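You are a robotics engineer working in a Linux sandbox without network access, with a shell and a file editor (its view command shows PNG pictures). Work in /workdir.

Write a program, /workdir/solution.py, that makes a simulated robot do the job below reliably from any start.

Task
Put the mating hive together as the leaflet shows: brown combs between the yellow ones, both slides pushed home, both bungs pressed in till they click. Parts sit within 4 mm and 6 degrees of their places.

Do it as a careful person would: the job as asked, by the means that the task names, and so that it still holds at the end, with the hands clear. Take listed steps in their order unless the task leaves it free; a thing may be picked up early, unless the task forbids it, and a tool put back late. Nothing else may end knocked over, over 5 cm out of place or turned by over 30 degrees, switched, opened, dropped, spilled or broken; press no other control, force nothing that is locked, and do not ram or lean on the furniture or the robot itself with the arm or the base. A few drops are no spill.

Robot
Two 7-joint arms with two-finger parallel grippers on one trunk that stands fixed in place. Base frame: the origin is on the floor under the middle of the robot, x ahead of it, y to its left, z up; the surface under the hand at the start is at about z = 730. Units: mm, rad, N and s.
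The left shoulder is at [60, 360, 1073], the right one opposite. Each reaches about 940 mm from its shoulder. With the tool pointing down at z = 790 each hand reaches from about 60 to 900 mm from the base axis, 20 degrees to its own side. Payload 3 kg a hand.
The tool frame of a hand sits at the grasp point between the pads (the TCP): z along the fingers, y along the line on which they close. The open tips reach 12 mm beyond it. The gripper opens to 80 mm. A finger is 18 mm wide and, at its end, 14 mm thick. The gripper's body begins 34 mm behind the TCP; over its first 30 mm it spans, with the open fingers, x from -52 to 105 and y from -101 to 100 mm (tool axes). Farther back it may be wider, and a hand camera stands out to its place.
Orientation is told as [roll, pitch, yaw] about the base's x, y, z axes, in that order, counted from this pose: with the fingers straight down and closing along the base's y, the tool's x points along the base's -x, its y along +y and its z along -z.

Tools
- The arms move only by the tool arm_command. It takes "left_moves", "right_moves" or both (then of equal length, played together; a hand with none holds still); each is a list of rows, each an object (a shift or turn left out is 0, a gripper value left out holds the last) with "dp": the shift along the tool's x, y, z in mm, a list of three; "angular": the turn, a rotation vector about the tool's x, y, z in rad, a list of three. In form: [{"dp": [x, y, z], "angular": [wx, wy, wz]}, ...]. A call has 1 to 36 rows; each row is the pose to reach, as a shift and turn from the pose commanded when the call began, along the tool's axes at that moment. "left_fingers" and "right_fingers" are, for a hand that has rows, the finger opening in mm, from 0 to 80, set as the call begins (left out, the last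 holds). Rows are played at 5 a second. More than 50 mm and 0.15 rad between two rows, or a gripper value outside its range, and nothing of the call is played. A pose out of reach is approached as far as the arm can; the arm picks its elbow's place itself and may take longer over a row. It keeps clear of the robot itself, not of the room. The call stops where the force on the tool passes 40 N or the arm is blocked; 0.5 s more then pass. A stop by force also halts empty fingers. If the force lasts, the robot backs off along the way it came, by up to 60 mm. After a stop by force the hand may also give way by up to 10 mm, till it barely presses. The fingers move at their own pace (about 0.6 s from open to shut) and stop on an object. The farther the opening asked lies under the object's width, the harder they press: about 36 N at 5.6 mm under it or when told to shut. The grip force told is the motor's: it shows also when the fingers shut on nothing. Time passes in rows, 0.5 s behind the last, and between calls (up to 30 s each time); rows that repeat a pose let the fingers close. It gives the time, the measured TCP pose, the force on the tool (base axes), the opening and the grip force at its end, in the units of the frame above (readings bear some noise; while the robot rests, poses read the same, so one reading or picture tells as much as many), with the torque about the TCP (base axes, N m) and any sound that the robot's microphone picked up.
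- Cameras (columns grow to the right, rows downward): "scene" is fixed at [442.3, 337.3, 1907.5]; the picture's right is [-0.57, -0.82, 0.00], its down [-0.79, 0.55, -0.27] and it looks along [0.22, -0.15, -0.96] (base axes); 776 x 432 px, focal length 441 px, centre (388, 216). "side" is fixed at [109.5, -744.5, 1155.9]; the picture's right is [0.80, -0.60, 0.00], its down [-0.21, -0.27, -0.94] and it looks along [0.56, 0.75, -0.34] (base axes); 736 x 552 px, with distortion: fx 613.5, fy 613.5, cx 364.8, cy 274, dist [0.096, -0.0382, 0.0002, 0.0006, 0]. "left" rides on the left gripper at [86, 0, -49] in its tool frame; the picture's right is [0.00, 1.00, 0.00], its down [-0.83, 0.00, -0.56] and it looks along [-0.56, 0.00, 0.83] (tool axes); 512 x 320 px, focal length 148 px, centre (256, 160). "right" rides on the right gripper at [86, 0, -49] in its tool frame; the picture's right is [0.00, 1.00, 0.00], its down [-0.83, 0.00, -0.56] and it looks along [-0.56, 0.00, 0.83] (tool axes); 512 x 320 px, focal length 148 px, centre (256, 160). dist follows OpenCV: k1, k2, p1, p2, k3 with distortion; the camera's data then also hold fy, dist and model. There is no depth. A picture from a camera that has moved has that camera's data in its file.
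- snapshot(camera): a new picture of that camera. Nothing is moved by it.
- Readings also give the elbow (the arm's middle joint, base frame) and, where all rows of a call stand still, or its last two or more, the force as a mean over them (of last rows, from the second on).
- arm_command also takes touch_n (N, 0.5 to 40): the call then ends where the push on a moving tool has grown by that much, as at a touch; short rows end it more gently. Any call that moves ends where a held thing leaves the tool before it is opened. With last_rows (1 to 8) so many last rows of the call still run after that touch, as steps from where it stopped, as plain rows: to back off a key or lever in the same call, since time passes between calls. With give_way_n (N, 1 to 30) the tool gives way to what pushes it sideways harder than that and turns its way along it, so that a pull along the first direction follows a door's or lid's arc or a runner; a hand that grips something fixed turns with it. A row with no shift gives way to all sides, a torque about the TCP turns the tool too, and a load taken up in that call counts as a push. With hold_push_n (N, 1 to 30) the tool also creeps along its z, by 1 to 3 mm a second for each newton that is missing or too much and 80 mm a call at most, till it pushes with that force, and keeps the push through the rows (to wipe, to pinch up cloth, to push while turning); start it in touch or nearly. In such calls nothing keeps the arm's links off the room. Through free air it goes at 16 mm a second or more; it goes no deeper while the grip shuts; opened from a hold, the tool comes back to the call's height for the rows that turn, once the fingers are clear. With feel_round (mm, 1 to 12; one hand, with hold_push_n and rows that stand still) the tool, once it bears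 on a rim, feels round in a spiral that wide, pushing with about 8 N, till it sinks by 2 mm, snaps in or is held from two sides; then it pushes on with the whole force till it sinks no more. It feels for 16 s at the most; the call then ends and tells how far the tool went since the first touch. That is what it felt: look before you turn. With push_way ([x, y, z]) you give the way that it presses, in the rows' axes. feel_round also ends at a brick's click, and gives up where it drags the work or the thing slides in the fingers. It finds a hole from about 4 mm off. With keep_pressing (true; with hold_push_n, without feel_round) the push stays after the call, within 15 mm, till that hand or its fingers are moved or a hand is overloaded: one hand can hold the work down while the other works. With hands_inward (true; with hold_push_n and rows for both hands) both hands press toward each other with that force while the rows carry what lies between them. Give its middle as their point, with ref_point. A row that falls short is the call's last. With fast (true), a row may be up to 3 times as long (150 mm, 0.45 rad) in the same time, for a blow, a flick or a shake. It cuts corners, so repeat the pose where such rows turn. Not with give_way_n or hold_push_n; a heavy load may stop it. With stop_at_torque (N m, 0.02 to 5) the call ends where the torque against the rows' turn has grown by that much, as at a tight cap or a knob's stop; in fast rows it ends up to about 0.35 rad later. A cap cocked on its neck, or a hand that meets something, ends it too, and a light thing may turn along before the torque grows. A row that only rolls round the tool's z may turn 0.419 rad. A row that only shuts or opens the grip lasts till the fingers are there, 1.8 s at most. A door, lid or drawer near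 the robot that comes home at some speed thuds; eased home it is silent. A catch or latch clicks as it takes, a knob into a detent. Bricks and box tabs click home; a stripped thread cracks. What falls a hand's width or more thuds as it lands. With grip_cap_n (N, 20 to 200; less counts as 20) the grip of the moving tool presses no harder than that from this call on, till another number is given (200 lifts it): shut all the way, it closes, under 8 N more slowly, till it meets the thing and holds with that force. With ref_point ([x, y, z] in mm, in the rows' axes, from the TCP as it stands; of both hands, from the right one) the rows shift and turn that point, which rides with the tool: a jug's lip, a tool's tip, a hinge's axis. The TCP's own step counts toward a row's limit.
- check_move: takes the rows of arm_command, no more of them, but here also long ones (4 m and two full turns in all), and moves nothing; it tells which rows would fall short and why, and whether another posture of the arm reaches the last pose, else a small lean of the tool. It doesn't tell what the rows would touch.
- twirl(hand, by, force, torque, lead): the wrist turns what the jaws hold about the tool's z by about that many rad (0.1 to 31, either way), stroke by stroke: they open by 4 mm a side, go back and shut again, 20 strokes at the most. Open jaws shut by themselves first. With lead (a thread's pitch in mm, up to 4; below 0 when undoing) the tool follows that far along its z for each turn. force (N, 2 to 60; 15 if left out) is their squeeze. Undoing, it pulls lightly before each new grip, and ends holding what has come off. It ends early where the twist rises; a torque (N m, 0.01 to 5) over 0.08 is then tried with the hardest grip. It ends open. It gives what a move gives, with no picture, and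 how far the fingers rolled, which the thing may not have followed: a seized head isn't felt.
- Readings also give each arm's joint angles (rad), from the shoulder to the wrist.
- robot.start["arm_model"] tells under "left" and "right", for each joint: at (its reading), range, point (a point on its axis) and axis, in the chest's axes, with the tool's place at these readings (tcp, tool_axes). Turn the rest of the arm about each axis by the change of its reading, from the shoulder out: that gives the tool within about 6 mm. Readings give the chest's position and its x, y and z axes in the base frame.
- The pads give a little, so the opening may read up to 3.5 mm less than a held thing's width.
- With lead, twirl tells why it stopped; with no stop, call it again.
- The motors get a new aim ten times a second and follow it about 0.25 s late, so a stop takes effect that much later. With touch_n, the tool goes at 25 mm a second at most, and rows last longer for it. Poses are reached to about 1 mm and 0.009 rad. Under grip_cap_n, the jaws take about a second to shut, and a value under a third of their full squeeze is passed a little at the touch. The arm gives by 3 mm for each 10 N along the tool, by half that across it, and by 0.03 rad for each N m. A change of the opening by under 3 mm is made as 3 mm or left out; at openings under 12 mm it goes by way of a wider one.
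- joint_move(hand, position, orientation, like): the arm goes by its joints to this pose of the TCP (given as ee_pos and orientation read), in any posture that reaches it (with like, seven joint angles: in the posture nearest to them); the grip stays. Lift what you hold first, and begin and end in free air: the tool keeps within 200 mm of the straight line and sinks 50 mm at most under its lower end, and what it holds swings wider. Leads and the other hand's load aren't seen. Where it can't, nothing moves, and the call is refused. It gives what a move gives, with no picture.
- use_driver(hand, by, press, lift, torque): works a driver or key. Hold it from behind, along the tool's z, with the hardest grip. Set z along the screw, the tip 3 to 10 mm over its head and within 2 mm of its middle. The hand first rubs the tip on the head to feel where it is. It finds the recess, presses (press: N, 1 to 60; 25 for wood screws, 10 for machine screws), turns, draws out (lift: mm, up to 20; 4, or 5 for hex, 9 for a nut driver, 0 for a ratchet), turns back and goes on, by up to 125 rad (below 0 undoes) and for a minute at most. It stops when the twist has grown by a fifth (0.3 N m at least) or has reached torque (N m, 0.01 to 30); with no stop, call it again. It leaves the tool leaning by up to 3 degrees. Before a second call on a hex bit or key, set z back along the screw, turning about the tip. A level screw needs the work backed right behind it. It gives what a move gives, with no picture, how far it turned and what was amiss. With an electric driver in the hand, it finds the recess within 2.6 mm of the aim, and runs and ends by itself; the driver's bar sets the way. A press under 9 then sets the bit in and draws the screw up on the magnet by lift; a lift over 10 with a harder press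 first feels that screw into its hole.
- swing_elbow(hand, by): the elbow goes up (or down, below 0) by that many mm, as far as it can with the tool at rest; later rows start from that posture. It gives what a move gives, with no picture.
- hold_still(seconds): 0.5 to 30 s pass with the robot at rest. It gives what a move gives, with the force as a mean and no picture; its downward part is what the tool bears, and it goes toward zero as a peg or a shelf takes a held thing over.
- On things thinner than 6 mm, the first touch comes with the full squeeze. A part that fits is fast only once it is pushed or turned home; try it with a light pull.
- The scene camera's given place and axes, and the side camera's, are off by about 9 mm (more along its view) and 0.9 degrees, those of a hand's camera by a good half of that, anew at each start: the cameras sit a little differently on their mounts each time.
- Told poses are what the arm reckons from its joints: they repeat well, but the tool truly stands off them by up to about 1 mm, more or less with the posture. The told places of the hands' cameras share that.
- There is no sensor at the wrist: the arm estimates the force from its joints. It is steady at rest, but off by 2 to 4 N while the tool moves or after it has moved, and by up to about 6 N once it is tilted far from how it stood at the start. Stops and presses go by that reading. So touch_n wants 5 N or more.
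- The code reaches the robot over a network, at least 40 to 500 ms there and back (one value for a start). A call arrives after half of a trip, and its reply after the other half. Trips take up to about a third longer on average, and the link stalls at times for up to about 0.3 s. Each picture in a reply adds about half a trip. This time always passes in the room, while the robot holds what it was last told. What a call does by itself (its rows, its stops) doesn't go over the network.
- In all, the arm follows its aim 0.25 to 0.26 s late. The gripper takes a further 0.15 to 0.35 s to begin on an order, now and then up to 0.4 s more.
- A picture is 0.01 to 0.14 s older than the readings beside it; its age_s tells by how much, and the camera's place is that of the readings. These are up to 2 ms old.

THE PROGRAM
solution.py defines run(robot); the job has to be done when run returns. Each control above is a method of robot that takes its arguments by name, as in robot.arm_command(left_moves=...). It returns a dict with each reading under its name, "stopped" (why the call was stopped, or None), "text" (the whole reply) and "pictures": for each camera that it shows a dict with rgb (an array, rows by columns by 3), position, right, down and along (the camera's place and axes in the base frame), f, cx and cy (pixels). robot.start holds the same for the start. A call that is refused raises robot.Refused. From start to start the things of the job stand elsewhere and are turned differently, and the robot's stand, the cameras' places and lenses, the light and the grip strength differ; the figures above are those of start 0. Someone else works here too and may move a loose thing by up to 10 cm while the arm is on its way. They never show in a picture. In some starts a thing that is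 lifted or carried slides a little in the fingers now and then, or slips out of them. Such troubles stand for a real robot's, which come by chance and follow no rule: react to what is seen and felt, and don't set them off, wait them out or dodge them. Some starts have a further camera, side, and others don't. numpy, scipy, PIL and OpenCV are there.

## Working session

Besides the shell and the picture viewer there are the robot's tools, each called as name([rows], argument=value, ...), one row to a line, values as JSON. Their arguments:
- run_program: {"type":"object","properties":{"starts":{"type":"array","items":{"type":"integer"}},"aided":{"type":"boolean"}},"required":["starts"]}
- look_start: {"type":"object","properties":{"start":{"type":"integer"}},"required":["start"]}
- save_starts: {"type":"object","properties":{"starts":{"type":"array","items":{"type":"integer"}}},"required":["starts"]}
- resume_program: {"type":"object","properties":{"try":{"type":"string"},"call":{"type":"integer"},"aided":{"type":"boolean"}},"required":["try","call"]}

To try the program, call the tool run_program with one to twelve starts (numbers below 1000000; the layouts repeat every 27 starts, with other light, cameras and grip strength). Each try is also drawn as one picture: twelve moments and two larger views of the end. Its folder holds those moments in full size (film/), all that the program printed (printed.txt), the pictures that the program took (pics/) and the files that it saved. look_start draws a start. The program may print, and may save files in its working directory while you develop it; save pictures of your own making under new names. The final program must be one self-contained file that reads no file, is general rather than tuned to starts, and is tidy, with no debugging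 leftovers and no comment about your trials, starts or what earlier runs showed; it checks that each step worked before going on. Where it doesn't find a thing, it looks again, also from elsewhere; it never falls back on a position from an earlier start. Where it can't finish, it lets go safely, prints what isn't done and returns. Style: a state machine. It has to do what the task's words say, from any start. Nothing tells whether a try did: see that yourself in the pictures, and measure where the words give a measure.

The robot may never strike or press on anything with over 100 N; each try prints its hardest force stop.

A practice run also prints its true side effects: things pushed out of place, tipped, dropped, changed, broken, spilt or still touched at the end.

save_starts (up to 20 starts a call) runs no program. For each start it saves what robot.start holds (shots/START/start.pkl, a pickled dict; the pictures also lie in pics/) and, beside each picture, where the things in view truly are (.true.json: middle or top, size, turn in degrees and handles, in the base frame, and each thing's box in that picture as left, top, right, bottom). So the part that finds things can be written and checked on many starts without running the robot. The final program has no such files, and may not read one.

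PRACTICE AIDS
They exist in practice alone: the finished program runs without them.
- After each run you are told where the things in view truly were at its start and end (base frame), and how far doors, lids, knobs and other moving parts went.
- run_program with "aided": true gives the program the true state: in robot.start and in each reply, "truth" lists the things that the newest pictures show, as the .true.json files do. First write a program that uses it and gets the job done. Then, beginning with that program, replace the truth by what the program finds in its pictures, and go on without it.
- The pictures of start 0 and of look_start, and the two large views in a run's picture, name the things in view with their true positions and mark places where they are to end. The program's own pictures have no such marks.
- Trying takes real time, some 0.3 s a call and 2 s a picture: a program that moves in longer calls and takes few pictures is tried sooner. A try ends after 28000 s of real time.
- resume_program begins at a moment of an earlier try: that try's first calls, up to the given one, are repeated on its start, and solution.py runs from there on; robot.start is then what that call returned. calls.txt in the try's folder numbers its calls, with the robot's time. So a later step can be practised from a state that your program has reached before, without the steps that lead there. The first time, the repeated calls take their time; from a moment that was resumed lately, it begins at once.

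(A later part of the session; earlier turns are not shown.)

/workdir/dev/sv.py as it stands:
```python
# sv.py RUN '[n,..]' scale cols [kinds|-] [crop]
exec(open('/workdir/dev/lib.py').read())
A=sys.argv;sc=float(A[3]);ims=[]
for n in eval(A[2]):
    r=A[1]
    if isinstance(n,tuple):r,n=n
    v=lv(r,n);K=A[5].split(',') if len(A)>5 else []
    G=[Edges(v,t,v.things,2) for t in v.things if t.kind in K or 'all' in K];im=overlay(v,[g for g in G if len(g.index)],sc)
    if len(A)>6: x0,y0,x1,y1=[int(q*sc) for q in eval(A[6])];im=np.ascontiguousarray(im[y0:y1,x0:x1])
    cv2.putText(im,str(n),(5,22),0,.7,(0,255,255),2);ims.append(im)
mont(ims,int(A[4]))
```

View /workdir/v/a.png

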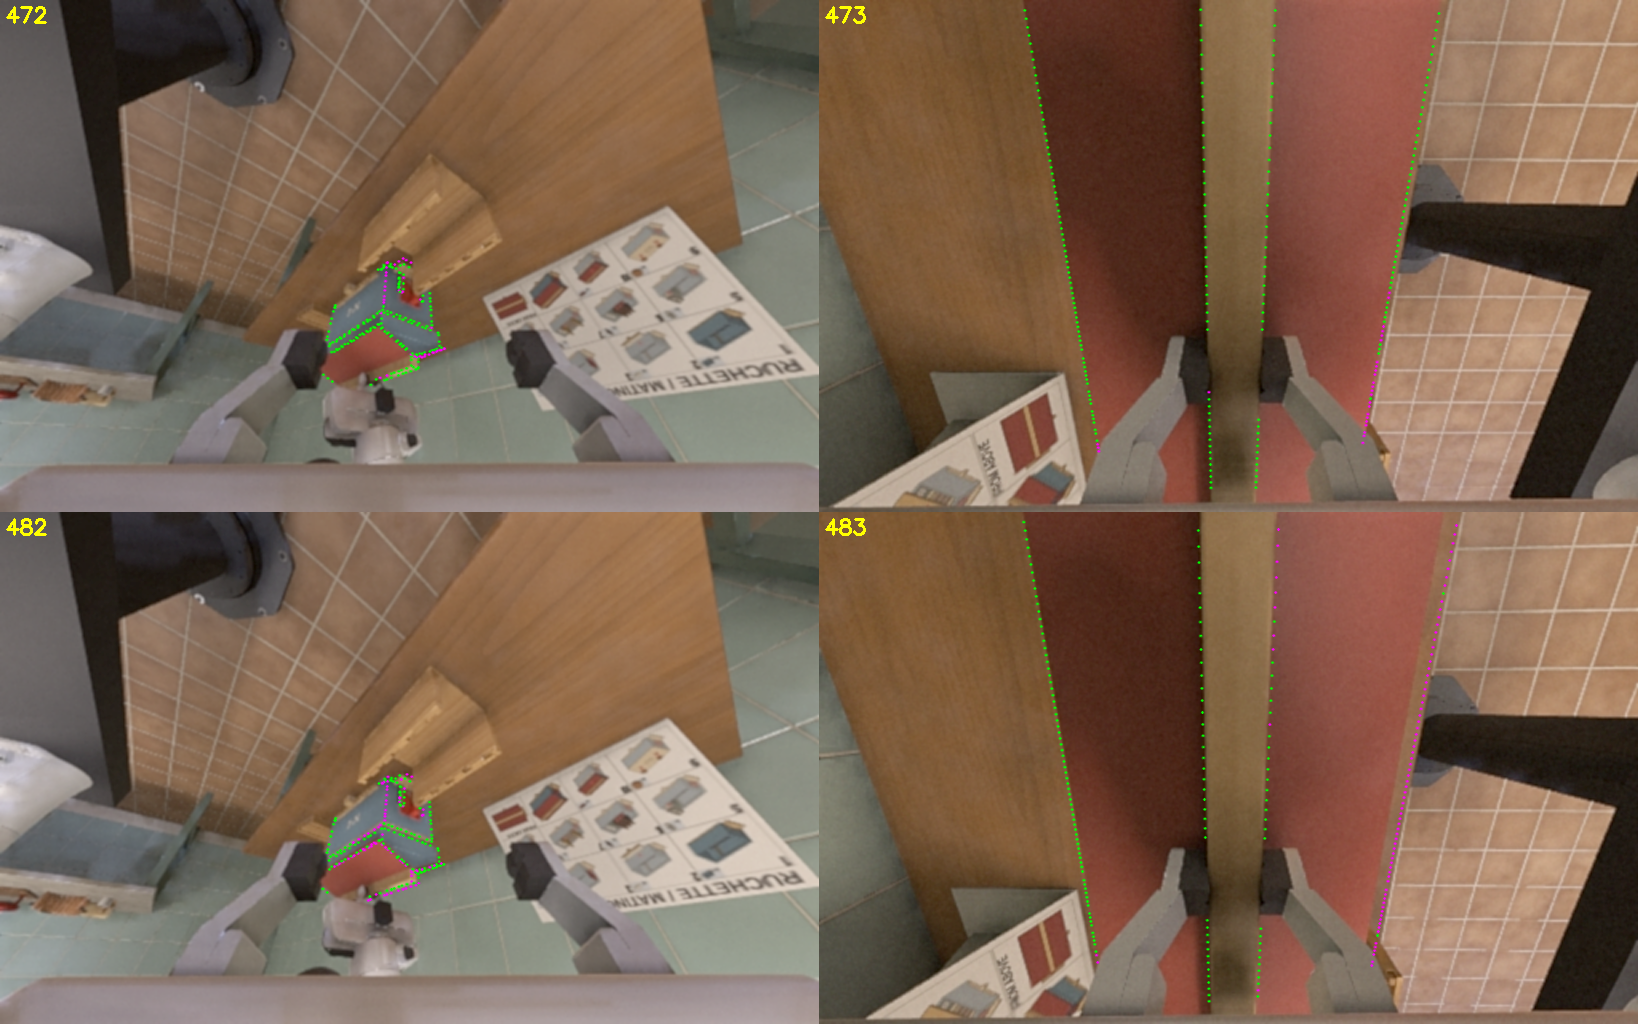

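```bash
cd /workdir && dev/lg 028_start64 185 60 | cut -c1-170
```

```text
RELEASE [feeder] #190 402s cpu40
     #191 405s r 4r {fingers: 30.0} [799.6, -93.1, 840.7] F[0.0, 0.4, 0.7] op30.0  
     #192 407s r 7r  [799.9, -94.4, 890.8] F[-0.2, -0.7, 0.0] op30.0  
CHECK [feeder] #192 407s cpu40
   see v[193, 194] body m0.74 w0.71 n548 d[-0.2 -0.1 -0. ] 0.0deg err[-1.1 -0.7  0.5] yaw-85/-85 tilt0
   see v[193, 194] feeder m0.82 w0.69 n171 d[ 0.1 -0.7 -0.2] 0.4deg err[-1.6  0.4  0.1] yaw95/-85 tilt0
   miss feeder out 0.9 aside 0.8 deg 0.4 True
   miss feeder out 0.9 aside 0.8 deg 0.4 True
CHOOSE [feeder] #194 407s cpu40
PLAN [brown comb 2] #194 407s cpu40
   plan comb left (628.1 275.8 748.0 y86.1 l0.0) -> (786.5 34.0 759.0 y-85.0 l0.0) grip [ 0.  0. 91.] tilt 10
APPROACH [brown comb 2] #194 407s cpu40
     #196 418s l 17r {fingers: 28.0} [628.8, 276.3, 908.4] F[-0.4, -1.5, -1.2] op28.0  
   see v[197, 198] rack m0.58 w0.53 n530 d[ 0.  -0.3 -0. ] 0.1deg err[-0.6  1.3  0.2] yaw86/-94 tilt0
   see v[197, 198] comb m0.72 w0.59 n101 d[-1.  -0.2 -0.5] 0.5deg err[-1.1  0.4 -0.5] yaw86/-94 tilt0
GRIP [brown comb 2] #198 418s cpu40
     #199 420s l 6r  [626.8, 275.6, 866.8] F[0.2, -0.5, -0.1] op28.0  
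   see v[200] rack m0.68 w0.56 n454 d[-0.2 -0.  -0. ] 0.0deg err[-0.8  1.3  0.2] yaw86/-94 tilt0
   see v[200] comb m0.74 w0.57 n88 d[ 0.9 -0.2  0.2] 1.8deg err[-0.3  0.2 -0.4] yaw86/-94 tilt0
     #201 424s l 13r {touch_n: 9} [626.1, 275.7, 838.1] F[-0.6, -0.6, -0.5] op28.0  
     #202 426s l 4r {fingers: 0.0} [626.1, 275.7, 838.1] F[-0.7, -0.8, -0.6] op15.2  
CARRY [brown comb 2] #202 426s cpu40
     #203 429s l 8r  [626.4, 275.9, 860.6] F[0.4, -1.0, -1.8] op15.2  
     #204 437s l 36r  [765.8, 63.4, 976.9] F[-0.9, -0.6, -2.0] op15.2  
     #205 439s l 7r  [786.3, 33.5, 957.2] F[-1.1, -0.2, -2.2] op15.2  
INSERT [brown comb 2] #205 439s cpu40
   see v[206, 207] comb(held) m0.72 w0.61 n104 d[-0.6 -0.8 -0.5] 0.2deg err[-0.1  0.4  0.1] yaw-84/95 tilt2
   see v[206, 207] body m0.72 w0.68 n874 d[ 0.9  0.7 -0.1] 0.2deg err[-0.3  0.   0.4] yaw-84/-85 tilt0
     #208 445s l 22r {touch_n: 9} [787.9, 33.9, 867.8] F[0.0, -0.7, -1.4] op15.2  
     #209 447s l 2r {touch_n: 9} [787.9, 33.9, 867.7] F[0.1, -0.6, -1.5] op15.2  
   see v[210, 211] comb(held) m0.70 w0.47 n80 d[0.7 0.1 1.4] 1.1deg err[ 1.4  0.8 -0.7] yaw-84/95 tilt2
   see v[210, 211] body m0.70 w0.49 n892 d[ 0.4 -0.6 -0. ] 0.1deg err[ 0.1 -0.6  0.4] yaw-84/-85 tilt0
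     #212 450s l 2r {touch_n: 9} [787.8, 33.6, 867.9] F[-0.2, -0.9, -1.6] op15.2  
   see v[213, 214] comb(held) m0.70 w0.54 n79 d[ 1.7  0.  -0.4] 0.2deg err[ 2.1  1.3 -0.9] yaw-84/95 tilt1
   see v[213, 214] body m0.71 w0.50 n886 d[ 0.1 -0.2  0. ] 0.0deg err[ 0.2 -0.8  0.4] yaw-84/-85 tilt0
     #215 452s l 2r {touch_n: 9} [786.4, 33.3, 867.7] F[-0.2, -1.2, -1.6] op15.2  
   see v[216, 217] comb(held) m0.71 w0.57 n80 d[ 1.1 -0.2  0.1] 0.5deg err[3.8 1.2 0. ] yaw-84/95 tilt1
   see v[216, 217] body m0.71 w0.47 n909 d[-0.  -0.1 -0. ] 0.0deg err[ 0.1 -0.9  0.4] yaw-84/-85 tilt0
     #218 457s l 15r {touch_n: 8} [785.5, 33.0, 861.5] F[1.4, -0.8, -0.9] op15.2 [stopped in row 13 (left hand): TOUCH] 
     #219 459s l 4r  [785.0, 33.1, 863.8] F[0.5, -1.1, -2.7] op15.2  
   see v[220, 221] comb(held) m0.68 w0.46 n74 d[1.  0.1 0.3] 1.4deg err[ 7.1  1.1 -1. ] yaw-84/95 tilt1
   see v[220, 221] body m0.72 w0.48 n947 d[ 0.1 -0.1  0. ] 0.0deg err[ 0.2 -0.9  0.4] yaw-84/-85 tilt0
     #222 462s l 3r {touch_n: 9} [782.9, 32.5, 867.1] F[3.3, -1.4, -4.0] op15.2  
   see v[223, 224] comb(held) m0.69 w0.54 n73 d[ 0.2 -0.   0. ] 0.9deg err[ 7.   1.6 -0.6] yaw-84/95 tilt1
   see v[223, 224] body m0.61 w0.47 n607 d[-0.7  0.2  0. ] 0.2deg err[ 0.5 -0.7  0.4] yaw-84/-85 tilt0
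     #225 466s l 2r {touch_n: 9} [780.7, 32.8, 868.4] F[3.7, -1.1, -2.3] op15.2  
   see v[226, 227] comb(held) m0.72 w0.57 n74 d[-0.2 -0.   0.1] 0.9deg err[ 6.2  1.  -1.4] yaw-84/95 tilt2
   see v[226, 227] body m0.46 w0.30 n608 d[-0.4  0.1  0. ] 0.1deg err[ 1.1 -0.6  0.5] yaw-84/-85 tilt0
     #228 469s l 2r {touch_n: 9} [780.2, 32.9, 868.5] F[3.9, -0.9, -1.1] op15.2  
   see v[229, 230] comb(held) m0.71 w0.58 n78 d[ 0.2 -0.1  0.2] 0.2deg err[ 6.7  1.4 -1.3] yaw-84/95 tilt2
   see v[229, 230] body m0.50 w0.37 n612 d[-0.4  0.1 -0. ] 0.1deg err[ 0.7 -0.5  0.4] yaw-84/-85 tilt0
     #231 474s l 15r {touch_n: 8} [780.3, 33.4, 863.1] F[2.0, 0.0, -2.4] op15.2 [stopped in row 11 (left hand): TOUCH] 
     #232 476s l 4r  [779.1, 33.3, 864.9] F[1.1, 0.4, -3.6] op15.2  
   see v[233, 234] comb(held) m0.69 w0.55 n73 d[-1.1  0.1 -0.4] 0.3deg err[ 7.3  1.6 -0.7] yaw-84/95 tilt0
   see v[233, 234] body m0.43 w0.26 n603 d[-0.7  0.5  0.1] 0.1deg err[ 3.  -0.   0.5] yaw-84/-84 tilt0
     #235 478s l 2r {touch_n: 9} [778.8, 32.5, 866.7] F[0.7, 0.4, -3.8] op15.2  
   see v[236, 237] comb(held) m0.70 w0.58 n72 d[-0.7  0.  -0.2] 0.8deg err[ 6.7  1.5 -0.8] yaw-84/95 tilt1
   see v[236, 237] body m0.44 w0.28 n639 d[-0.9 -0.1 -0. ] 0.3deg err[ 2.2 -0.1  0.5] yaw-84/-84 tilt0
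     #238 481s l 2r {touch_n: 9} [778.5, 32.3, 867.7] F[0.1, 2.0, -1.9] op15.2  
   see v[239, 240] comb(held) m0.71 w0.58 n78 d[-0.1 -0.1  0.3] 0.4deg err[ 7.   1.3 -1. ] yaw-84/95 tilt2
```

```bash
cd /workdir && OMP_NUM_THREADS=1 python dev/sv.py 028_start64 '[206,210,220,207,211,221]' 2.2 3 comb,body '(130,0,382,260)'
```

```text
(no output)
```

View /workdir/v/a.png

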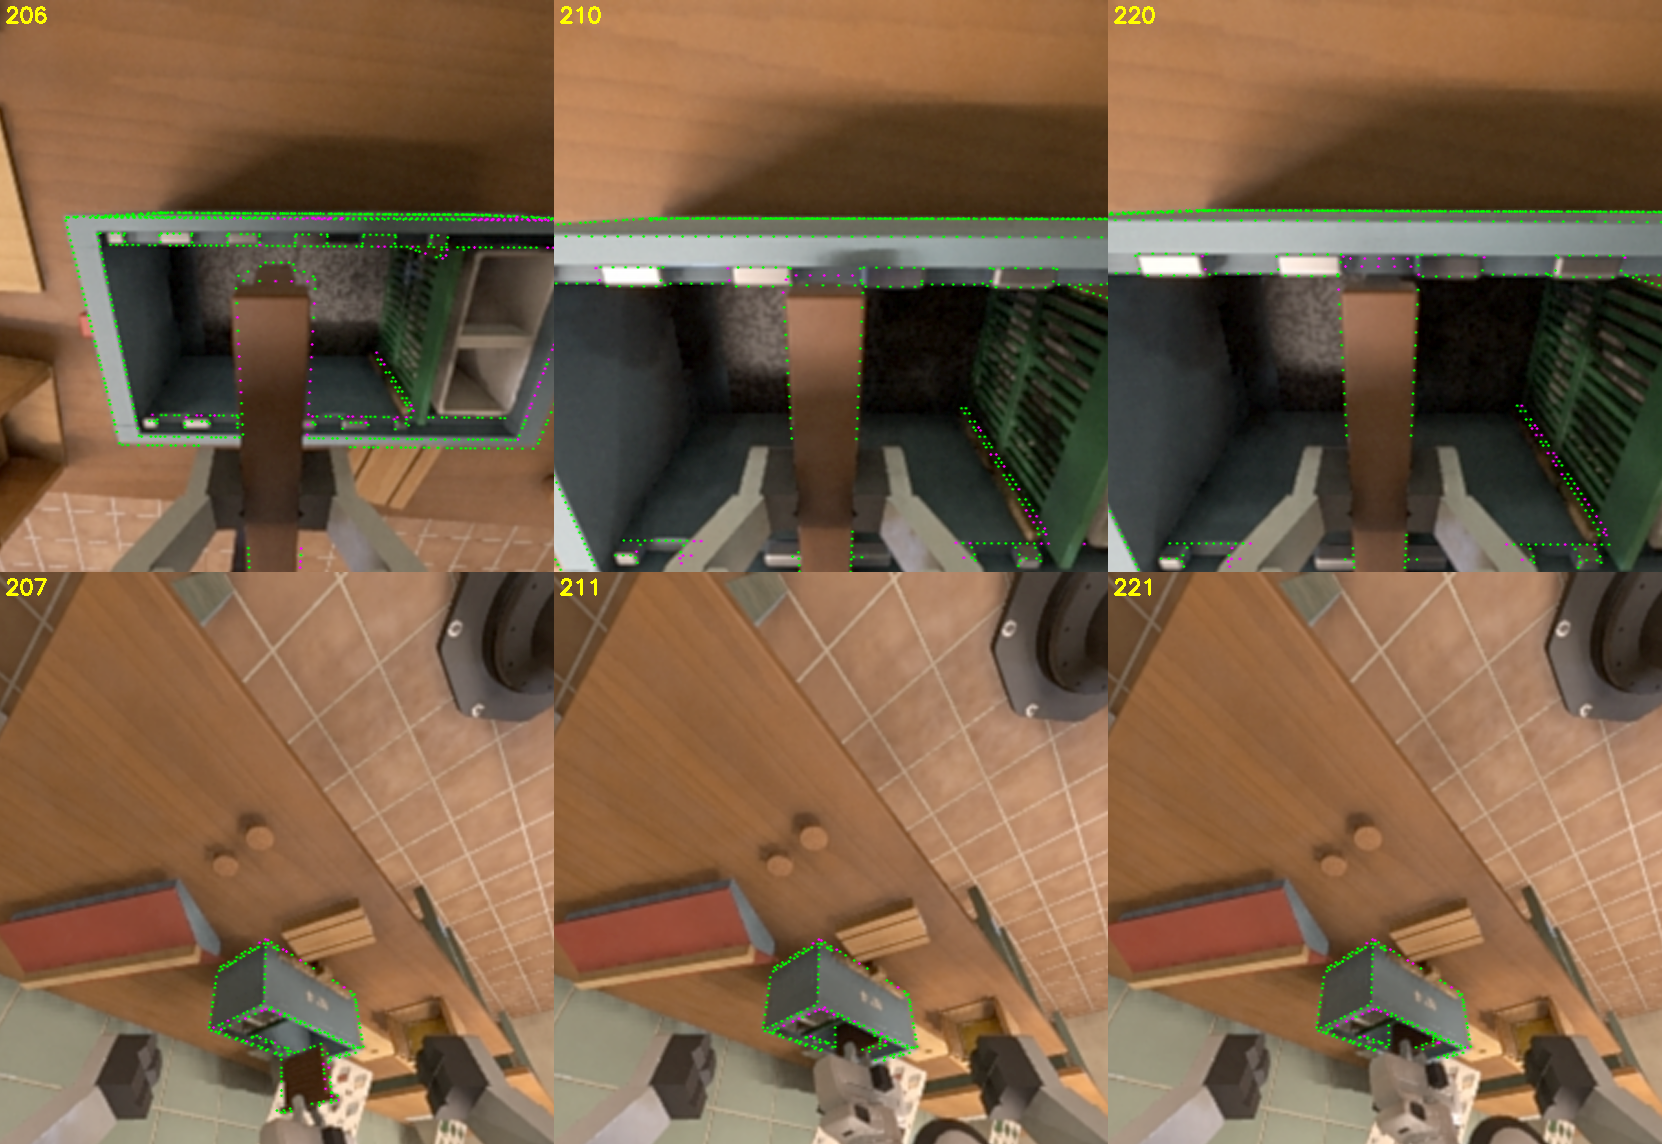

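```bash
cd /workdir && dev/lg 028_start65 420 32 | cut -c1-200; echo ......; dev/lg 028_start69 108 45 | cut -c1-200; echo ......; grep -A22 "^SURVEY" runs/028_start57/log.txt | grep -c .; grep "gate\|block\|grid" runs/028_start57/log.txt | head; dev/lg 028_start57 104 20
```

```text
CHECK [crown board] #421 842s cpu59
   see v[422, 423] body m0.77 w0.54 n87 d[-0.2  0.  -0. ] 0.0deg err[-0.6 -3.5  0.5] yaw-91/-91 tilt0
   see v[422, 423] crown m0.74 w0.66 n237 d[-1.  -0.6  1.5] 0.2deg err[-0.2  0.8  0.9] yaw-91/-91 tilt0
   miss crown out 0.9 aside 1.5 deg 0.2 True
   miss crown out 0.9 aside 1.5 deg 0.2 True
CHOOSE [crown board] #423 842s cpu59
PLAN [bung 1] #423 842s cpu59
   plan bung right (713.1 -368.1 730.0 y-0.1 l0.0) -> (728.4 94.8 855.9 y28.9 l0.1) grip [ 0.  0. 25.] tilt 15
APPROACH [bung 1] #423 842s cpu59
     #425 853s r 16r {fingers: 56.0} [711.6, -369.0, 831.6] F[-2.9, -0.8, -0.7] op56.0  q2.3,-2.3
   see v[426, 427] bung m0.59 w0.53 n35 d[-0.  -0.1 -0. ] 0.0deg err[-1.9  0.8  0.2] yaw0/-21 tilt0
GRIP [bung 1] #427 853s cpu59
     #428 856s r 6r  [711.7, -369.4, 789.6] F[-1.5, -0.9, -0.6] op56.0  q2.3,-2.4
   see v[429] bung m0.55 w0.49 n35 d[ 0.2 -0.2 -0. ] 0.0deg err[-1.7  0.6  0.2] yaw0/-21 tilt0
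     #430 860s r 15r {touch_n: 9} [713.3, -368.8, 755.0] F[-2.4, -1.2, -1.9] op56.0  q2.4,-2.4
     #431 862s r 4r {fingers: 0.0} [713.3, -368.9, 755.1] F[-2.4, -1.1, -1.8] op31.8  q2.4,-2.4
CARRY [bung 1] #431 862s cpu59
     #432 865s r 8r  [713.1, -369.1, 776.9] F[-1.9, -0.6, -2.2] op31.8  q2.3,-2.4
     #433 871s r 29r  [725.9, 24.2, 922.2] F[-1.7, 0.0, -2.5] op31.8 [right hand out of reach, approached as far as the arm can: row 24 (row 24: joint 1 at its end (1 is at the shoulder); short by 18.
bung 1: the right arm stopped: out of reach
RECOVER [bung 1] #433 871s cpu59
   TRUE [(bung, [628.0, -428.0, 741.0], 15.0, 0), (bung, [726.0, 25.0, 909.0], 4.0, 1)]
     #435 873s r 4r {fingers: 0.0} [725.9, 24.0, 922.5] F[-1.5, -0.6, -2.4] op31.8  q2.9,-1.6
CARRY [bung 1] #435 873s cpu59
     #436 876s r 8r  [726.2, 22.4, 944.5] F[-2.2, -0.5, -1.4] op31.8  q2.9,-1.6
     #437 877s r 8r  [726.2, 22.5, 944.4] F[-2.1, -0.5, -1.5] op31.8 [right hand out of reach, approached as far as the arm can: row 1 (row 1: joint 1 at its end (1 is at the shoulder); short by 7.0 m
bung 1: the right arm stopped: out of reach
RECOVER [bung 1] #437 877s cpu59
   TRUE [(bung, [628.0, -428.0, 741.0], 15.0, 0), (bung, [726.0, 24.0, 931.0], 4.0, 1)]
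     #439 879s r 4r {fingers: 0.0} [726.2, 22.5, 944.4] F[-2.1, -0.6, -1.4] op31.8  q2.9,-1.6
CARRY [bung 1] #439 879s cpu59
     #440 881s r 8r  [727.3, 20.1, 962.8] F[-1.9, 0.4, -1.5] op31.8 [right hand out of reach, approached as far as the arm can: row 6 (row 6: joint 1 at its end (1 is at the shoulder); short by 4.0 mm
......
RELEASE [entrance slide] #127 267s cpu60
     #128 270s r 4r {fingers: 34.0} [695.4, 100.5, 816.1] F[-0.4, -0.2, -0.7] op34.2  
     #129 272s r 7r  [695.9, 97.0, 852.5] F[0.5, 0.2, 0.5] op34.2  
CHECK [entrance slide] #129 272s cpu60
   see v[130, 131] body m0.70 w0.62 n234 d[ 5.7 -8.9 -0. ] 0.8deg err[-0.5 -1.7  0.5] yaw-69/-69 tilt0
   see v[130, 131] gate m0.17 w0.28 n27 d[-0.  0.  0.] 0.0deg err[ 17.2 -24.4  32. ] yaw-69/-102 tilt71
entrance slide: the gate isnt where it was
RECOVER [entrance slide] #131 272s cpu61
   TRUE [(gate, [686.0, 107.0, 751.0], -102.0, 71)]
     #133 277s r 8r  [696.0, 97.6, 922.7] F[0.0, 0.4, 0.2] op34.2  
SEARCH [entrance slide] #133 277s cpu61
   see v[149, 138] roof m0.73 w0.63 n1143 d[0.1 0.  0. ] 0.0deg err[-1.2 -0.4 -0.4] yaw-88/-88 tilt0
   see v[153, 138] body m0.68 w0.63 n1846 d[-0.2  1.6 -0. ] 0.0deg err[-0.8 -0.1  0.5] yaw-69/-69 tilt0
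   see v[138, 146] crown m0.82 w0.79 n625 d[ 0.2  0.3 -0. ] 0.0deg err[-0.6  0.6  0. ] yaw89/-90 tilt0
   see v[149, 151] rack m0.60 w0.49 n1217 d[-0.3  0.3 -0. ] 0.0deg err[-1.8 -0.2  0.3] yaw89/-90 tilt0
   see v[138, 140] block m0.74 w0.69 n524 d[ 0.1  0.2 -0. ] 0.0deg err[-1.8  0.2 -0.2] yaw59/-120 tilt0
   see v[138, 151] leaflet m0.61 w0.43 n680 d[-0.1 -0.7  1. ] 0.1deg 
   see v[149, 140] feeder m0.73 w0.71 n713 d[ 0.3  0.1 -0. ] 0.1deg err[-1.9 -0.5  0.2] yaw-89/90 tilt0
   see v[138, 140] bung m0.66 w0.56 n60 d[ 0.1 -0.1 -0. ] 0.0deg err[-2.2 -0.4  0.2] yaw0/-37 tilt0
   see v[138, 140] bung m0.59 w0.52 n64 d[-0.  -0.1  0. ] 0.0deg err[-1.4  0.5  0.2] yaw0/26 tilt0
   miss floor out -0.0 aside 0.0 deg 0.0 True
   found gate (691.7 146.5 731.9 y80.4 l69.0) m0.54 w0.46 err[ -0.7   1.7 -16. ] yaw80/-102 tilt71
CHOOSE [entrance slide] #158 328s cpu68
PLAN [entrance slide] #158 328s cpu68
entrance slide: no way to do it
RECOVER [entrance slide] #158 328s cpu68
   TRUE [(gate, [686.0, 107.0, 751.0], -102.0, 71)]
SEARCH [entrance slide] #159 328s cpu68
   see v[174, 172] roof m0.73 w0.64 n1287 d[-0.1  0.1 -0. ] 0.0deg err[-1.3 -0.2 -0.4] yaw-88/-88 tilt0
   see v[165, 172] body m0.71 w0.66 n1909 d[ 0.5  0.3 -0. ] 0.0deg err[-0.3  0.2  0.4] yaw-69/-69 tilt0
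   see v[169, 161] crown m0.82 w0.79 n660 d[-0.4  0.4  0. ] 0.1deg err[-1.   0.9  0. ] yaw89/-90 tilt0
   see v[169, 167] rack m0.60 w0.54 n921 d[ 0.3  0.1 -0. ] 0.1deg err[-1.6 -0.1  0.2] yaw89/-90 tilt0
   see v[178, 163] block m0.74 w0.69 n585 d[-0.3  0.3  0. ] 0.0deg err[-2.1  0.5 -0.2] yaw59/-120 tilt0
   see v[174, 169] gate m0.60 w0.51 n77 d[-0.1 -2.7  0. ] 3.6deg err[ -0.8  -1.1 -16. ] yaw76/-102 tilt71
   see v[169, 161] leaflet m0.66 w0.50 n790 d[-0.6  0.9 -0. ] 0.0deg 
   see v[163, 176] feeder m0.74 w0.70 n669 d[-0.2  0.2 -0. ] 0.1deg err[-2.1 -0.3  0.2] yaw-90/90 tilt0
   see v[163, 176] bung m0.67 w0.54 n38 d[-0. -0.  0.] 0.0deg err[-2.3 -0.4  0.2] yaw0/-37 tilt0
   see v[163, 176] bung m0.66 w0.52 n48 d[ 0. -0. -0.] 0.0deg err[-1.4  0.5  0.2] yaw0/26 tilt0
   miss floor out -0.0 aside 0.0 deg 0.0 True
CHOOSE [entrance slide] #181 384s cpu70
PLAN [entrance slide] #181 384s cpu70
entrance slide: no way to do it
Traceback (most recent call last):
  File "solution.py", line 2016, in run
    try: job.run(state)
......
23
    block (598.2 -245.2 730.0 y-92.9 l0.0) m0.73 w0.68 p0.50 err[-0.8 -0.2 -0.1] yaw-92/-93 tilt0
    grid (597.6 -270.4 736.4 y-93.0 l1.5) m0.77 w0.70 p0.73 err[0.5 0.2 0.4] yaw-93/-93 tilt2
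    gate (626.4 -174.5 730.7 y-99.0 l43.1) m0.60 w0.54 p0.88 err[ 1.6 14.2 14.1] yaw-98/83 tilt42
   plan gate left (626.4 -174.5 730.7 y-99.0 l43.1) -> (832.0 130.9 746.5 y-90.0 l0.0) grip [-18.   0.  67.] tilt 55
   see v[103, 104] gate m0.61 w0.51 n101 d[ -2.8 -15.6 -15.4] 179.2deg err[-1.3 -1.4 -1.2] yaw82/83 tilt42
   plan gate right (625.7 -173.8 731.3 y82.0 l45.0) -> (590.0 -38.9 730.5 y90.0 l14.0) grip [ 0.  0. 64.] tilt 50
   see v[107, 108] gate m0.79 w0.50 n45 d[ 0.6 -2.3  0.8] 179.4deg err[-0.7 -3.7 -0.4] yaw82/83 tilt42
   TRUE [('gate', [623.0, -206.0, 751.0], 83.0, 42)]
PLAN [entrance slide] #104 217s cpu29
   plan gate right (625.7 -173.8 731.3 y82.0 l45.0) -> (590.0 -38.9 730.5 y90.0 l14.0) grip [ 0.  0. 64.] tilt 50
APPROACH [entrance slide] #104 217s cpu29
     #106 228s r 16r {fingers: 68.0} [621.1, -219.3, 845.9] F[-1.9, -0.7, 3.7] op68.0  
   see v[107, 108] gate m0.79 w0.50 n45 d[ 0.6 -2.3  0.8] 179.4deg err[-0.7 -3.7 -0.4] yaw82/83 tilt42
PLAN [entrance slide] #108 228s cpu29
entrance slide: no way to do it
RECOVER [entrance slide] #108 228s cpu72
   TRUE [(gate, [623.0, -206.0, 751.0], 83.0, 42)]
     #110 260s r 8r  [621.8, -219.4, 915.8] F[-2.3, 0.6, 1.4] op68.0  
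CHOOSE [entrance slide] #110 260s cpu72
PLAN [entrance slide] #110 260s cpu72
entrance slide: no way to do it
Traceback (most recent call last):
  File "solution.py", line 2016, in run
    try: job.run(state)
         ~~~~~~~^^^^^^^
  File "solution.py", line 1560, in run
    state = getattr(self, state.name.lower())()
  File "solution.py", line 1986, in g
```

```bash
cd /workdir && grep -B4 -A0 "^[a-z].*held thing left the tool" runs/02[4-8]*/log.txt | sed "s/'//g;s/runs\///;s/\/log.txt//;s/left_//;s/right_//" | cut -c1-210; grep -n NOTE runs/028*/log.txt | cut -c1-200 | head -20; grep -c "q[0-9-]" runs/028_start65/log.txt
```

```text
026_start1-     #77 182s l 4r {fingers: 0.0} [622.3, -86.6, 804.6] F[-0.7, 0.3, 0.1] op16.1  
026_start1-CARRY [entrance slide] #77 182s cpu25
026_start1-     #78 185s l 8r  [621.5, -86.6, 826.4] F[-2.2, 1.3, -2.0] op16.1  
026_start1-     #79 188s l 24r  [705.5, 18.9, 943.6] F[-2.3, 1.2, 0.4] op0.0 [heard: thud, thud, stopped in row 12 (left hand): the held thing left the tool; the commanded pose is now the measured one] 
026_start1:entrance slide: the left arm stopped: stopped in row 12 (left hand): the held thing left the tool; the commanded pose is now the measured one
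--
026_start17-     #426 874s l 4r {fingers: 0.0} [837.2, 395.6, 753.4] F[0.2, -0.9, 2.1] op55.7  
026_start17-CARRY [crown board] #426 874s cpu120
026_start17-     #427 876s l 8r  [836.7, 395.5, 775.0] F[0.3, -0.2, -2.5] op55.7  
026_start17-     #428 878s l 26r  [828.3, 357.2, 898.6] F[-1.1, 0.3, 0.3] op0.0 [heard: thud, stopped in row 8 (left hand): the held thing left the tool; the commanded pose is now the measured one] 
026_start17:crown board: the left arm stopped: stopped in row 8 (left hand): the held thing left the tool; the commanded pose is now the measured one
--
026_start17-     #466 939s r 4r {fingers: 0.0} [730.9, -332.1, 754.5] F[-0.7, 2.0, 2.9] op31.7  
026_start17-CARRY [bung 1] #466 939s cpu121
026_start17-     #467 941s r 8r  [731.2, -332.4, 776.7] F[-0.6, 1.2, -1.0] op31.7  
026_start17-     #468 943s r 29r  [731.0, -332.4, 882.8] F[-0.8, 1.1, -0.1] op0.0 [stopped in row 6 (right hand): the held thing left the tool; the commanded pose is now the measured one] 
026_start17:bung 1: the right arm stopped: stopped in row 6 (right hand): the held thing left the tool; the commanded pose is now the measured one
--
026_start2-     #61 197s l 4r {fingers: 0.0} [693.6, 59.7, 746.9] F[0.8, -0.5, 0.2] op23.6  
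026_start2-CARRY [floor slide] #61 197s cpu56
026_start2-     #62 199s l 8r  [693.5, 59.8, 768.3] F[0.6, 1.2, -3.9] op23.6  
026_start2-     #63 202s l 36r  [631.9, 44.1, 768.4] F[1.1, 0.6, -0.6] op0.0 [stopped in row 11 (left hand): the held thing left the tool; the commanded pose is now the measured one] 
026_start2:floor slide: the left arm stopped: stopped in row 11 (left hand): the held thing left the tool; the commanded pose is now the measured one
--
026_start2-     #304 684s l 4r {fingers: 0.0} [636.0, 375.5, 845.9] F[-1.4, 0.3, 0.2] op15.2  
026_start2-CARRY [yellow frame by the grid] #304 684s cpu73
026_start2-     #305 687s l 8r  [635.9, 375.7, 867.9] F[0.5, -0.3, -1.9] op15.2  
026_start2-     #306 689s l 36r  [636.9, 375.0, 973.4] F[-0.8, -0.4, -2.5] op0.0 [stopped in row 6 (left hand): the held thing left the tool; the commanded pose is now the measured one] 
026_start2:yellow frame by the grid: the left arm stopped: stopped in row 6 (left hand): the held thing left the tool; the commanded pose is now the measured one
--
027_start12-     #328 683s l 4r {fingers: 0.0} [628.4, 295.3, 845.2] F[0.4, 0.8, 2.2] op15.0  
027_start12-CARRY [yellow frame by the entrance] #328 683s cpu81
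027_start12-     #329 685s l 8r  [628.1, 294.8, 866.9] F[0.2, 3.0, -1.8] op15.0  
027_start12-     #330 692s l 36r  [686.3, 100.6, 964.8] F[1.3, 3.6, 0.3] op0.0 [heard: thud, stopped in row 34 (left hand): the held thing left the tool; the commanded pose is now the measured one] 
027_start12:yellow frame by the entrance: the left arm stopped: stopped in row 34 (left hand): the held thing left the tool; the commanded pose is now the measured one
--
028_start61-     #115 282s l 4r {fingers: 0.0} [623.0, -94.5, 804.8] F[0.2, -2.1, -2.5] op15.4  
028_start61-CARRY [entrance slide] #115 282s cpu33
028_start61-     #116 284s l 8r  [623.3, -94.1, 826.9] F[-1.1, -0.5, -1.3] op15.4  
028_start61-     #117 288s l 25r  [708.5, 30.8, 942.8] F[0.0, -0.1, -0.9] op0.0 [heard: thud, stopped in row 13 (left hand): the held thing left the tool; the commanded pose is now the measured one] 
028_start61:entrance slide: the left arm stopped: stopped in row 13 (left hand): the held thing left the tool; the commanded pose is now the measured one
--
028_start61-     #219 498s r 4r {fingers: 0.0} [704.2, -432.2, 821.3] F[-0.4, -0.8, 0.3] op8.1  
028_start61-CARRY [feeder] #219 498s cpu42
028_start61-     #220 501s r 8r  [704.0, -432.2, 843.3] F[1.2, -0.3, -2.1] op8.1  
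028_start61-     #221 503s r 22r  [703.8, -432.2, 919.2] F[0.3, 1.0, -0.4] op0.0 [stopped in row 5 (right hand): the held thing left the tool; the commanded pose is now the measured one] 
028_start61:feeder: the right arm stopped: stopped in row 5 (right hand): the held thing left the tool; the commanded pose is now the measured one
--
028_start72-     #384 691s r 4r {fingers: 0.0} [597.0, -418.5, 755.2] F[0.7, 1.0, 0.5] op31.6  
028_start72-CARRY [bung 2] #384 691s cpu53
028_start72-     #385 694s r 8r  [596.4, -418.7, 776.6] F[-0.4, -0.3, 1.4] op31.6  
028_start72-     #386 696s r 23r  [638.2, -316.7, 902.6] F[0.3, 0.3, 1.4] op0.0 [heard: thud, stopped in row 11 (right hand): the held thing left the tool; the commanded pose is now the measured one] 
028_start72:bung 2: the right arm stopped: stopped in row 11 (right hand): the held thing left the tool; the commanded pose is now the measured one
--
028_start75-     #115 271s l 4r {fingers: 0.0} [576.3, -24.8, 750.2] F[-0.6, 0.1, 1.1] op16.0  q-1.5,2.2
028_start75-CARRY [entrance slide] #115 271s cpu68
028_start75-     #116 273s l 8r  [576.5, -24.6, 772.4] F[-1.3, 0.2, 1.2] op16.0  q-1.5,2.1
028_start75-     #117 276s l 34r  [666.0, 46.2, 939.9] F[-0.3, -0.6, 0.2] op0.0 [heard: thud, stopped in row 15 (left hand): the held thing left the tool; the commanded pose is now the measured one] q-1.7,2.1
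028_start75:entrance slide: the left arm stopped: stopped in row 15 (left hand): the held thing left the tool; the commanded pose is now the measured one
runs/028_start56/log.txt:134:     #107 NOTE joint_move [0.656, -0.578, -0.787, 2.567, -0.253, 0.853, -0.789] None
runs/028_start65/log.txt:263:     #192 NOTE joint_move [0.661, -0.574, -0.792, 2.56, -0.246, 0.862, -0.803] None
runs/028_start65/log.txt:552:     #396 NOTE joint_move [0.661, -0.574, -0.796, 2.56, -0.239, 0.864, -0.81] None
runs/028_start71/log.txt:328:     #247 NOTE joint_move [0.656, -0.567, -0.787, 2.564, -0.237, 0.859, -0.805] None
runs/028_start75/log.txt:204:     #154 NOTE joint_move [0.66, -0.571, -0.791, 2.562, -0.246, 0.859, -0.805] None
44
```

```bash
cd /workdir && dev/lg 028_start69 100 42 | head -36 | cut -c1-190
```

```text
RELEASE [entrance slide] #127 267s cpu60
     #128 270s r 4r {fingers: 34.0} [695.4, 100.5, 816.1] F[-0.4, -0.2, -0.7] op34.2  
     #129 272s r 7r  [695.9, 97.0, 852.5] F[0.5, 0.2, 0.5] op34.2  
CHECK [entrance slide] #129 272s cpu60
   see v[130, 131] body m0.70 w0.62 n234 d[ 5.7 -8.9 -0. ] 0.8deg err[-0.5 -1.7  0.5] yaw-69/-69 tilt0
   see v[130, 131] gate m0.17 w0.28 n27 d[-0.  0.  0.] 0.0deg err[ 17.2 -24.4  32. ] yaw-69/-102 tilt71
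entrance slide: the gate isnt where it was
RECOVER [entrance slide] #131 272s cpu61
   TRUE [(gate, [686.0, 107.0, 751.0], -102.0, 71)]
     #133 277s r 8r  [696.0, 97.6, 922.7] F[0.0, 0.4, 0.2] op34.2  
SEARCH [entrance slide] #133 277s cpu61
   see v[149, 138] roof m0.73 w0.63 n1143 d[0.1 0.  0. ] 0.0deg err[-1.2 -0.4 -0.4] yaw-88/-88 tilt0
   see v[153, 138] body m0.68 w0.63 n1846 d[-0.2  1.6 -0. ] 0.0deg err[-0.8 -0.1  0.5] yaw-69/-69 tilt0
   see v[138, 146] crown m0.82 w0.79 n625 d[ 0.2  0.3 -0. ] 0.0deg err[-0.6  0.6  0. ] yaw89/-90 tilt0
   see v[149, 151] rack m0.60 w0.49 n1217 d[-0.3  0.3 -0. ] 0.0deg err[-1.8 -0.2  0.3] yaw89/-90 tilt0
   see v[138, 140] block m0.74 w0.69 n524 d[ 0.1  0.2 -0. ] 0.0deg err[-1.8  0.2 -0.2] yaw59/-120 tilt0
   see v[138, 151] leaflet m0.61 w0.43 n680 d[-0.1 -0.7  1. ] 0.1deg 
   see v[149, 140] feeder m0.73 w0.71 n713 d[ 0.3  0.1 -0. ] 0.1deg err[-1.9 -0.5  0.2] yaw-89/90 tilt0
   see v[138, 140] bung m0.66 w0.56 n60 d[ 0.1 -0.1 -0. ] 0.0deg err[-2.2 -0.4  0.2] yaw0/-37 tilt0
   see v[138, 140] bung m0.59 w0.52 n64 d[-0.  -0.1  0. ] 0.0deg err[-1.4  0.5  0.2] yaw0/26 tilt0
   miss floor out -0.0 aside 0.0 deg 0.0 True
   found gate (691.7 146.5 731.9 y80.4 l69.0) m0.54 w0.46 err[ -0.7   1.7 -16. ] yaw80/-102 tilt71
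CHOOSE [entrance slide] #158 328s cpu68
PLAN [entrance slide] #158 328s cpu68
entrance slide: no way to do it
RECOVER [entrance slide] #158 328s cpu68
   TRUE [(gate, [686.0, 107.0, 751.0], -102.0, 71)]
SEARCH [entrance slide] #159 328s cpu68
   see v[174, 172] roof m0.73 w0.64 n1287 d[-0.1  0.1 -0. ] 0.0deg err[-1.3 -0.2 -0.4] yaw-88/-88 tilt0
   see v[165, 172] body m0.71 w0.66 n1909 d[ 0.5  0.3 -0. ] 0.0deg err[-0.3  0.2  0.4] yaw-69/-69 tilt0
   see v[169, 161] crown m0.82 w0.79 n660 d[-0.4  0.4  0. ] 0.1deg err[-1.   0.9  0. ] yaw89/-90 tilt0
   see v[169, 167] rack m0.60 w0.54 n921 d[ 0.3  0.1 -0. ] 0.1deg err[-1.6 -0.1  0.2] yaw89/-90 tilt0
   see v[178, 163] block m0.74 w0.69 n585 d[-0.3  0.3  0. ] 0.0deg err[-2.1  0.5 -0.2] yaw59/-120 tilt0
   see v[174, 169] gate m0.60 w0.51 n77 d[-0.1 -2.7  0. ] 3.6deg err[ -0.8  -1.1 -16. ] yaw76/-102 tilt71
   see v[169, 161] leaflet m0.66 w0.50 n790 d[-0.6  0.9 -0. ] 0.0deg 
   see v[163, 176] feeder m0.74 w0.70 n669 d[-0.2  0.2 -0. ] 0.1deg err[-2.1 -0.3  0.2] yaw-90/90 tilt0
```

```bash
cd /workdir && grep -n "^[A-Z]" runs/028_start69/log.txt | sed -n 8,30p | tr '\n' ';' | sed 's/\[entrance slide\]//g;s/cpu[0-9]*//g'; echo; dev/lg 028_start69 64 70 | grep -v "^ *#.*2r {touch" | cut -c1-170 | head -62
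```

```text
64:RELEASE [floor slide] #49 122s ;67:PLAN [floor slide] #51 126s ;68:PUSH [floor slide] #51 126s ;76:CHECK [floor slide] #57 140s ;81:CHOOSE [floor slide] #59 140s ;82:PLAN  #59 140s ;84:APPROACH  #59 140s ;88:GRIP  #63 182s ;93:DRAG  #67 191s ;99:PLAN  #73 201s ;101:APPROACH  #73 201s ;105:GRIP  #76 206s ;111:CARRY  #80 214s ;114:INSERT  #82 222s ;160:RELEASE  #127 267s ;163:CHECK  #129 272s ;167:RECOVER  #131 272s ;170:SEARCH  #133 277s ;195:CHOOSE  #158 328s ;196:PLAN  #158 328s ;198:RECOVER  #158 328s ;200:SEARCH  #159 328s ;224:CHOOSE  #181 384s ;
DRAG [entrance slide] #67 191s cpu56
     #68 195s r 16r  [690.7, -71.9, 842.5] F[1.0, 1.3, -10.4] op14.1  
     #69 197s r 7r  [691.8, -70.9, 831.2] F[-0.5, 0.5, -8.1] op14.1  
     #70 199s r 4r {fingers: 36.0} [692.0, -71.0, 830.7] F[0.4, 0.7, -2.1] op36.0  
     #71 201s r 8r  [691.8, -71.1, 900.3] F[1.1, -2.4, -2.9] op36.0  
   see v[72, 73] body m0.61 w0.57 n613 d[-1.2 -0.6 -0. ] 0.1deg err[-1.9  0.2  0.5] yaw-70/-70 tilt0
PLAN [entrance slide] #73 201s cpu56
   plan gate right (645.4 -221.0 736.3 y-120.0 l1.4) -> (701.7 80.2 746.5 y-70.0 l0.0) grip [-18.   0.  70.] tilt 5
APPROACH [entrance slide] #73 201s cpu56
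     #74 206s r 13r {fingers: 34.0} [654.0, -206.6, 876.7] F[1.1, 0.3, -2.4] op33.0  
   see v[75, 76] block m0.76 w0.63 n198 d[-0.  -0.6 -0. ] 0.0deg err[-2.2 -0.9 -0.1] yaw59/-120 tilt0
   see v[75, 76] gate m0.73 w0.65 n78 d[ 0.2  1.3 -0.5] 1.7deg err[-1.4 -0.7  1. ] yaw-120/-120 tilt3
GRIP [entrance slide] #76 206s cpu56
     #77 208s r 6r  [654.3, -206.9, 834.2] F[-1.3, -0.4, -1.5] op33.0  
   see v[78] block m0.80 w0.71 n178 d[ 0.2 -0.1  0. ] 0.1deg err[-1.9 -1.  -0.1] yaw59/-120 tilt0
   see v[78] gate m0.67 w0.52 n64 d[ 0.2  0.7 -0.8] 1.1deg err[-1.1 -0.   0.2] yaw-119/-120 tilt3
     #79 212s r 13r {touch_n: 9} [654.1, -206.8, 805.7] F[1.0, -1.2, -0.8] op33.0  
     #80 214s r 4r {fingers: 0.0} [654.1, -206.8, 805.8] F[1.0, -1.0, -0.7] op15.3  
CARRY [entrance slide] #80 214s cpu56
     #81 216s r 8r  [654.1, -207.0, 827.8] F[1.1, 0.5, -0.5] op15.3  
     #82 222s r 23r  [692.4, 106.8, 882.9] F[-1.6, -0.2, 0.2] op15.3  
INSERT [entrance slide] #82 222s cpu56
   see v[83, 84] gate(held) m0.68 w0.52 n60 d[ 3.7 -0.6 -0.2] 9.9deg err[ 1.9 -3.6  0.3] yaw-70/-70 tilt8
   see v[83, 84] body m0.47 w0.16 n248 d[0.  0.2 0. ] 0.0deg err[-1.9  0.5  0.5] yaw-70/-70 tilt0
     #85 225s r 8r {touch_n: 9} [696.8, 95.7, 874.6] F[0.0, -1.4, -2.0] op15.3  
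   see v[87, 88] gate(held) m0.65 w0.53 n67 d[ 1.4 -0.4 -3.2] 0.7deg err[ 2.5 -5.9  2.7] yaw-70/-70 tilt3
   see v[87, 88] body m0.48 w0.20 n243 d[-0.1 -0.  -0.1] 0.1deg err[-1.9  0.4  0.4] yaw-69/-70 tilt0
     #89 229s r 3r {touch_n: 9} [695.3, 97.6, 870.9] F[-0.4, -1.1, -1.5] op15.3  
   see v[90, 91] gate(held) m0.65 w0.53 n68 d[ 0.8  0.1 -1.7] 0.9deg err[ 3.3 -6.1  4.6] yaw-70/-70 tilt2
   see v[90, 91] body m0.42 w0.17 n253 d[-0.1 -0.1  0. ] 0.0deg err[-2.   0.3  0.4] yaw-69/-70 tilt0
   see v[93, 94] gate(held) m0.61 w0.52 n68 d[-2.1 -0.4 -0.1] 2.2deg err[ 3.  -3.4  5.3] yaw-69/-70 tilt1
   see v[93, 94] body m0.47 w0.24 n250 d[ 0.2 -0.3  0. ] 0.0deg err[-1.8  0.   0.4] yaw-69/-70 tilt0
     #95 234s r 11r {touch_n: 8} [695.2, 96.7, 870.6] F[0.0, -0.4, -1.4] op15.0 [stopped in row 6 (right hand): TOUCH] 
     #96 236s r 5r  [694.0, 96.8, 873.2] F[0.1, -0.4, -2.4] op15.0  
   see v[97, 98] gate(held) m0.62 w0.53 n68 d[ 0.2 -0.   2.1] 1.9deg err[ 2.8 -3.3  3.4] yaw-70/-70 tilt1
   see v[97, 98] body m0.59 w0.39 n259 d[ 0.5 -1.2 -0. ] 0.0deg err[-1.4 -1.2  0.4] yaw-70/-70 tilt0
     #99 238s r 3r {touch_n: 9} [695.2, 94.9, 871.7] F[0.2, 0.3, -1.4] op15.0  
   see v[100, 101] gate(held) m0.62 w0.48 n65 d[ 1.7  0.2 -0.5] 1.5deg err[ 3.9 -5.9  3. ] yaw-69/-70 tilt1
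   see v[100, 101] body m0.67 w0.61 n259 d[-0.  -0.4 -0. ] 0.1deg err[-1.4 -1.6  0.4] yaw-70/-70 tilt0
   see v[103, 104] gate(held) m0.58 w0.52 n70 d[-0.9 -0.4 -1.2] 1.1deg err[ 3.2 -4.8  4.1] yaw-70/-70 tilt2
   see v[103, 104] body m0.66 w0.59 n256 d[-0.1 -0.2 -0. ] 0.0deg err[-1.5 -1.8  0.4] yaw-70/-70 tilt0
   see v[106, 107] gate(held) m0.60 w0.50 n67 d[-0.5  0.7 -0.9] 2.1deg err[ 2.1 -4.1  5.4] yaw-70/-70 tilt2
   see v[106, 107] body m0.65 w0.57 n254 d[0.1 0.1 0. ] 0.0deg err[-1.5 -1.7  0.4] yaw-70/-70 tilt0
     #108 245s r 11r {touch_n: 8} [694.4, 96.2, 870.6] F[-1.3, -0.1, 0.8] op15.0 [stopped in row 5 (right hand): TOUCH] 
     #109 247s r 4r  [695.8, 95.9, 872.9] F[0.4, -0.6, -0.9] op15.0  
   see v[110, 111] gate(held) m0.63 w0.57 n65 d[ 0.5 -0.2  1.9] 3.4deg err[ 2.5 -5.1  3.7] yaw-70/-69 tilt1
   see v[110, 111] body m0.67 w0.59 n257 d[0.1 0.2 0. ] 0.1deg err[-1.4 -1.6  0.5] yaw-70/-70 tilt0
     #112 249s r 3r {touch_n: 9} [696.8, 94.2, 871.2] F[-0.1, -1.7, -1.3] op15.0  
   see v[113, 114] gate(held) m0.64 w0.51 n67 d[ 0.4  0.5 -1.1] 0.9deg err[ 2.7 -5.5  3.6] yaw-70/-70 tilt3
   see v[113, 114] body m0.66 w0.59 n254 d[ 0.3 -0.1 -0. ] 0.0deg err[-1.  -1.7  0.4] yaw-70/-70 tilt0
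   see v[116, 117] gate(held) m0.61 w0.47 n67 d[-0.8 -0.  -0.4] 0.9deg err[ 2.9 -4.5  5.3] yaw-70/-69 tilt2
   see v[116, 117] body m0.67 w0.59 n257 d[-0.1  0.3  0.1] 0.0deg err[-1.2 -1.5  0.5] yaw-70/-70 tilt0
   see v[119, 120] gate(held) m0.65 w0.54 n69 d[ 3.4 -0.1  3.6] 6.8deg err[ 3.7 -7.5  1.4] yaw-70/-69 tilt1
   see v[119, 120] body m0.66 w0.59 n239 d[-0.2 -0.  -0. ] 0.0deg err[-1.4 -1.5  0.5] yaw-70/-70 tilt0
     #121 258s r 13r {touch_n: 8} [696.9, 94.0, 863.0] F[1.2, -1.7, -2.0] op15.0  
   see v[122, 123] gate(held) m0.70 w0.42 n69 d[ 2.  -0.3 -1.2] 0.5deg err[  4.7 -10.1   1.2] yaw-70/-69 tilt8
   see v[122, 123] body m0.62 w0.54 n226 d[ 0.1 -0.3 -0.1] 0.1deg err[-1.3 -1.8  0.4] yaw-70/-70 tilt0
   see v[125, 126] gate(held) m0.61 w0.50 n25 d[-8.6  0.2  3.1] 16.2deg err[ 1.5 -1.2 -0.5] yaw-70/-69 tilt8
   see v[125, 126] body m0.52 w0.39 n85 d[ 0.1 -0.   0.1] 0.0deg err[-1.2 -1.8  0.5] yaw-70/-70 tilt0
     #127 267s r 15r {touch_n: 16} [695.3, 100.6, 816.1] F[-4.1, 5.3, 11.1] op15.0  
RELEASE [entrance slide] #127 267s cpu60
     #128 270s r 4r {fingers: 34.0} [695.4, 100.5, 816.1] F[-0.4, -0.2, -0.7] op34.2  
```

```bash
cd /workdir && OMP_NUM_THREADS=1 python dev/sv.py 028_start69 '[84,91,120,83,90,119]' 2.2 3 gate,body '(130,30,382,290)'
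```

```text
(no output)
```

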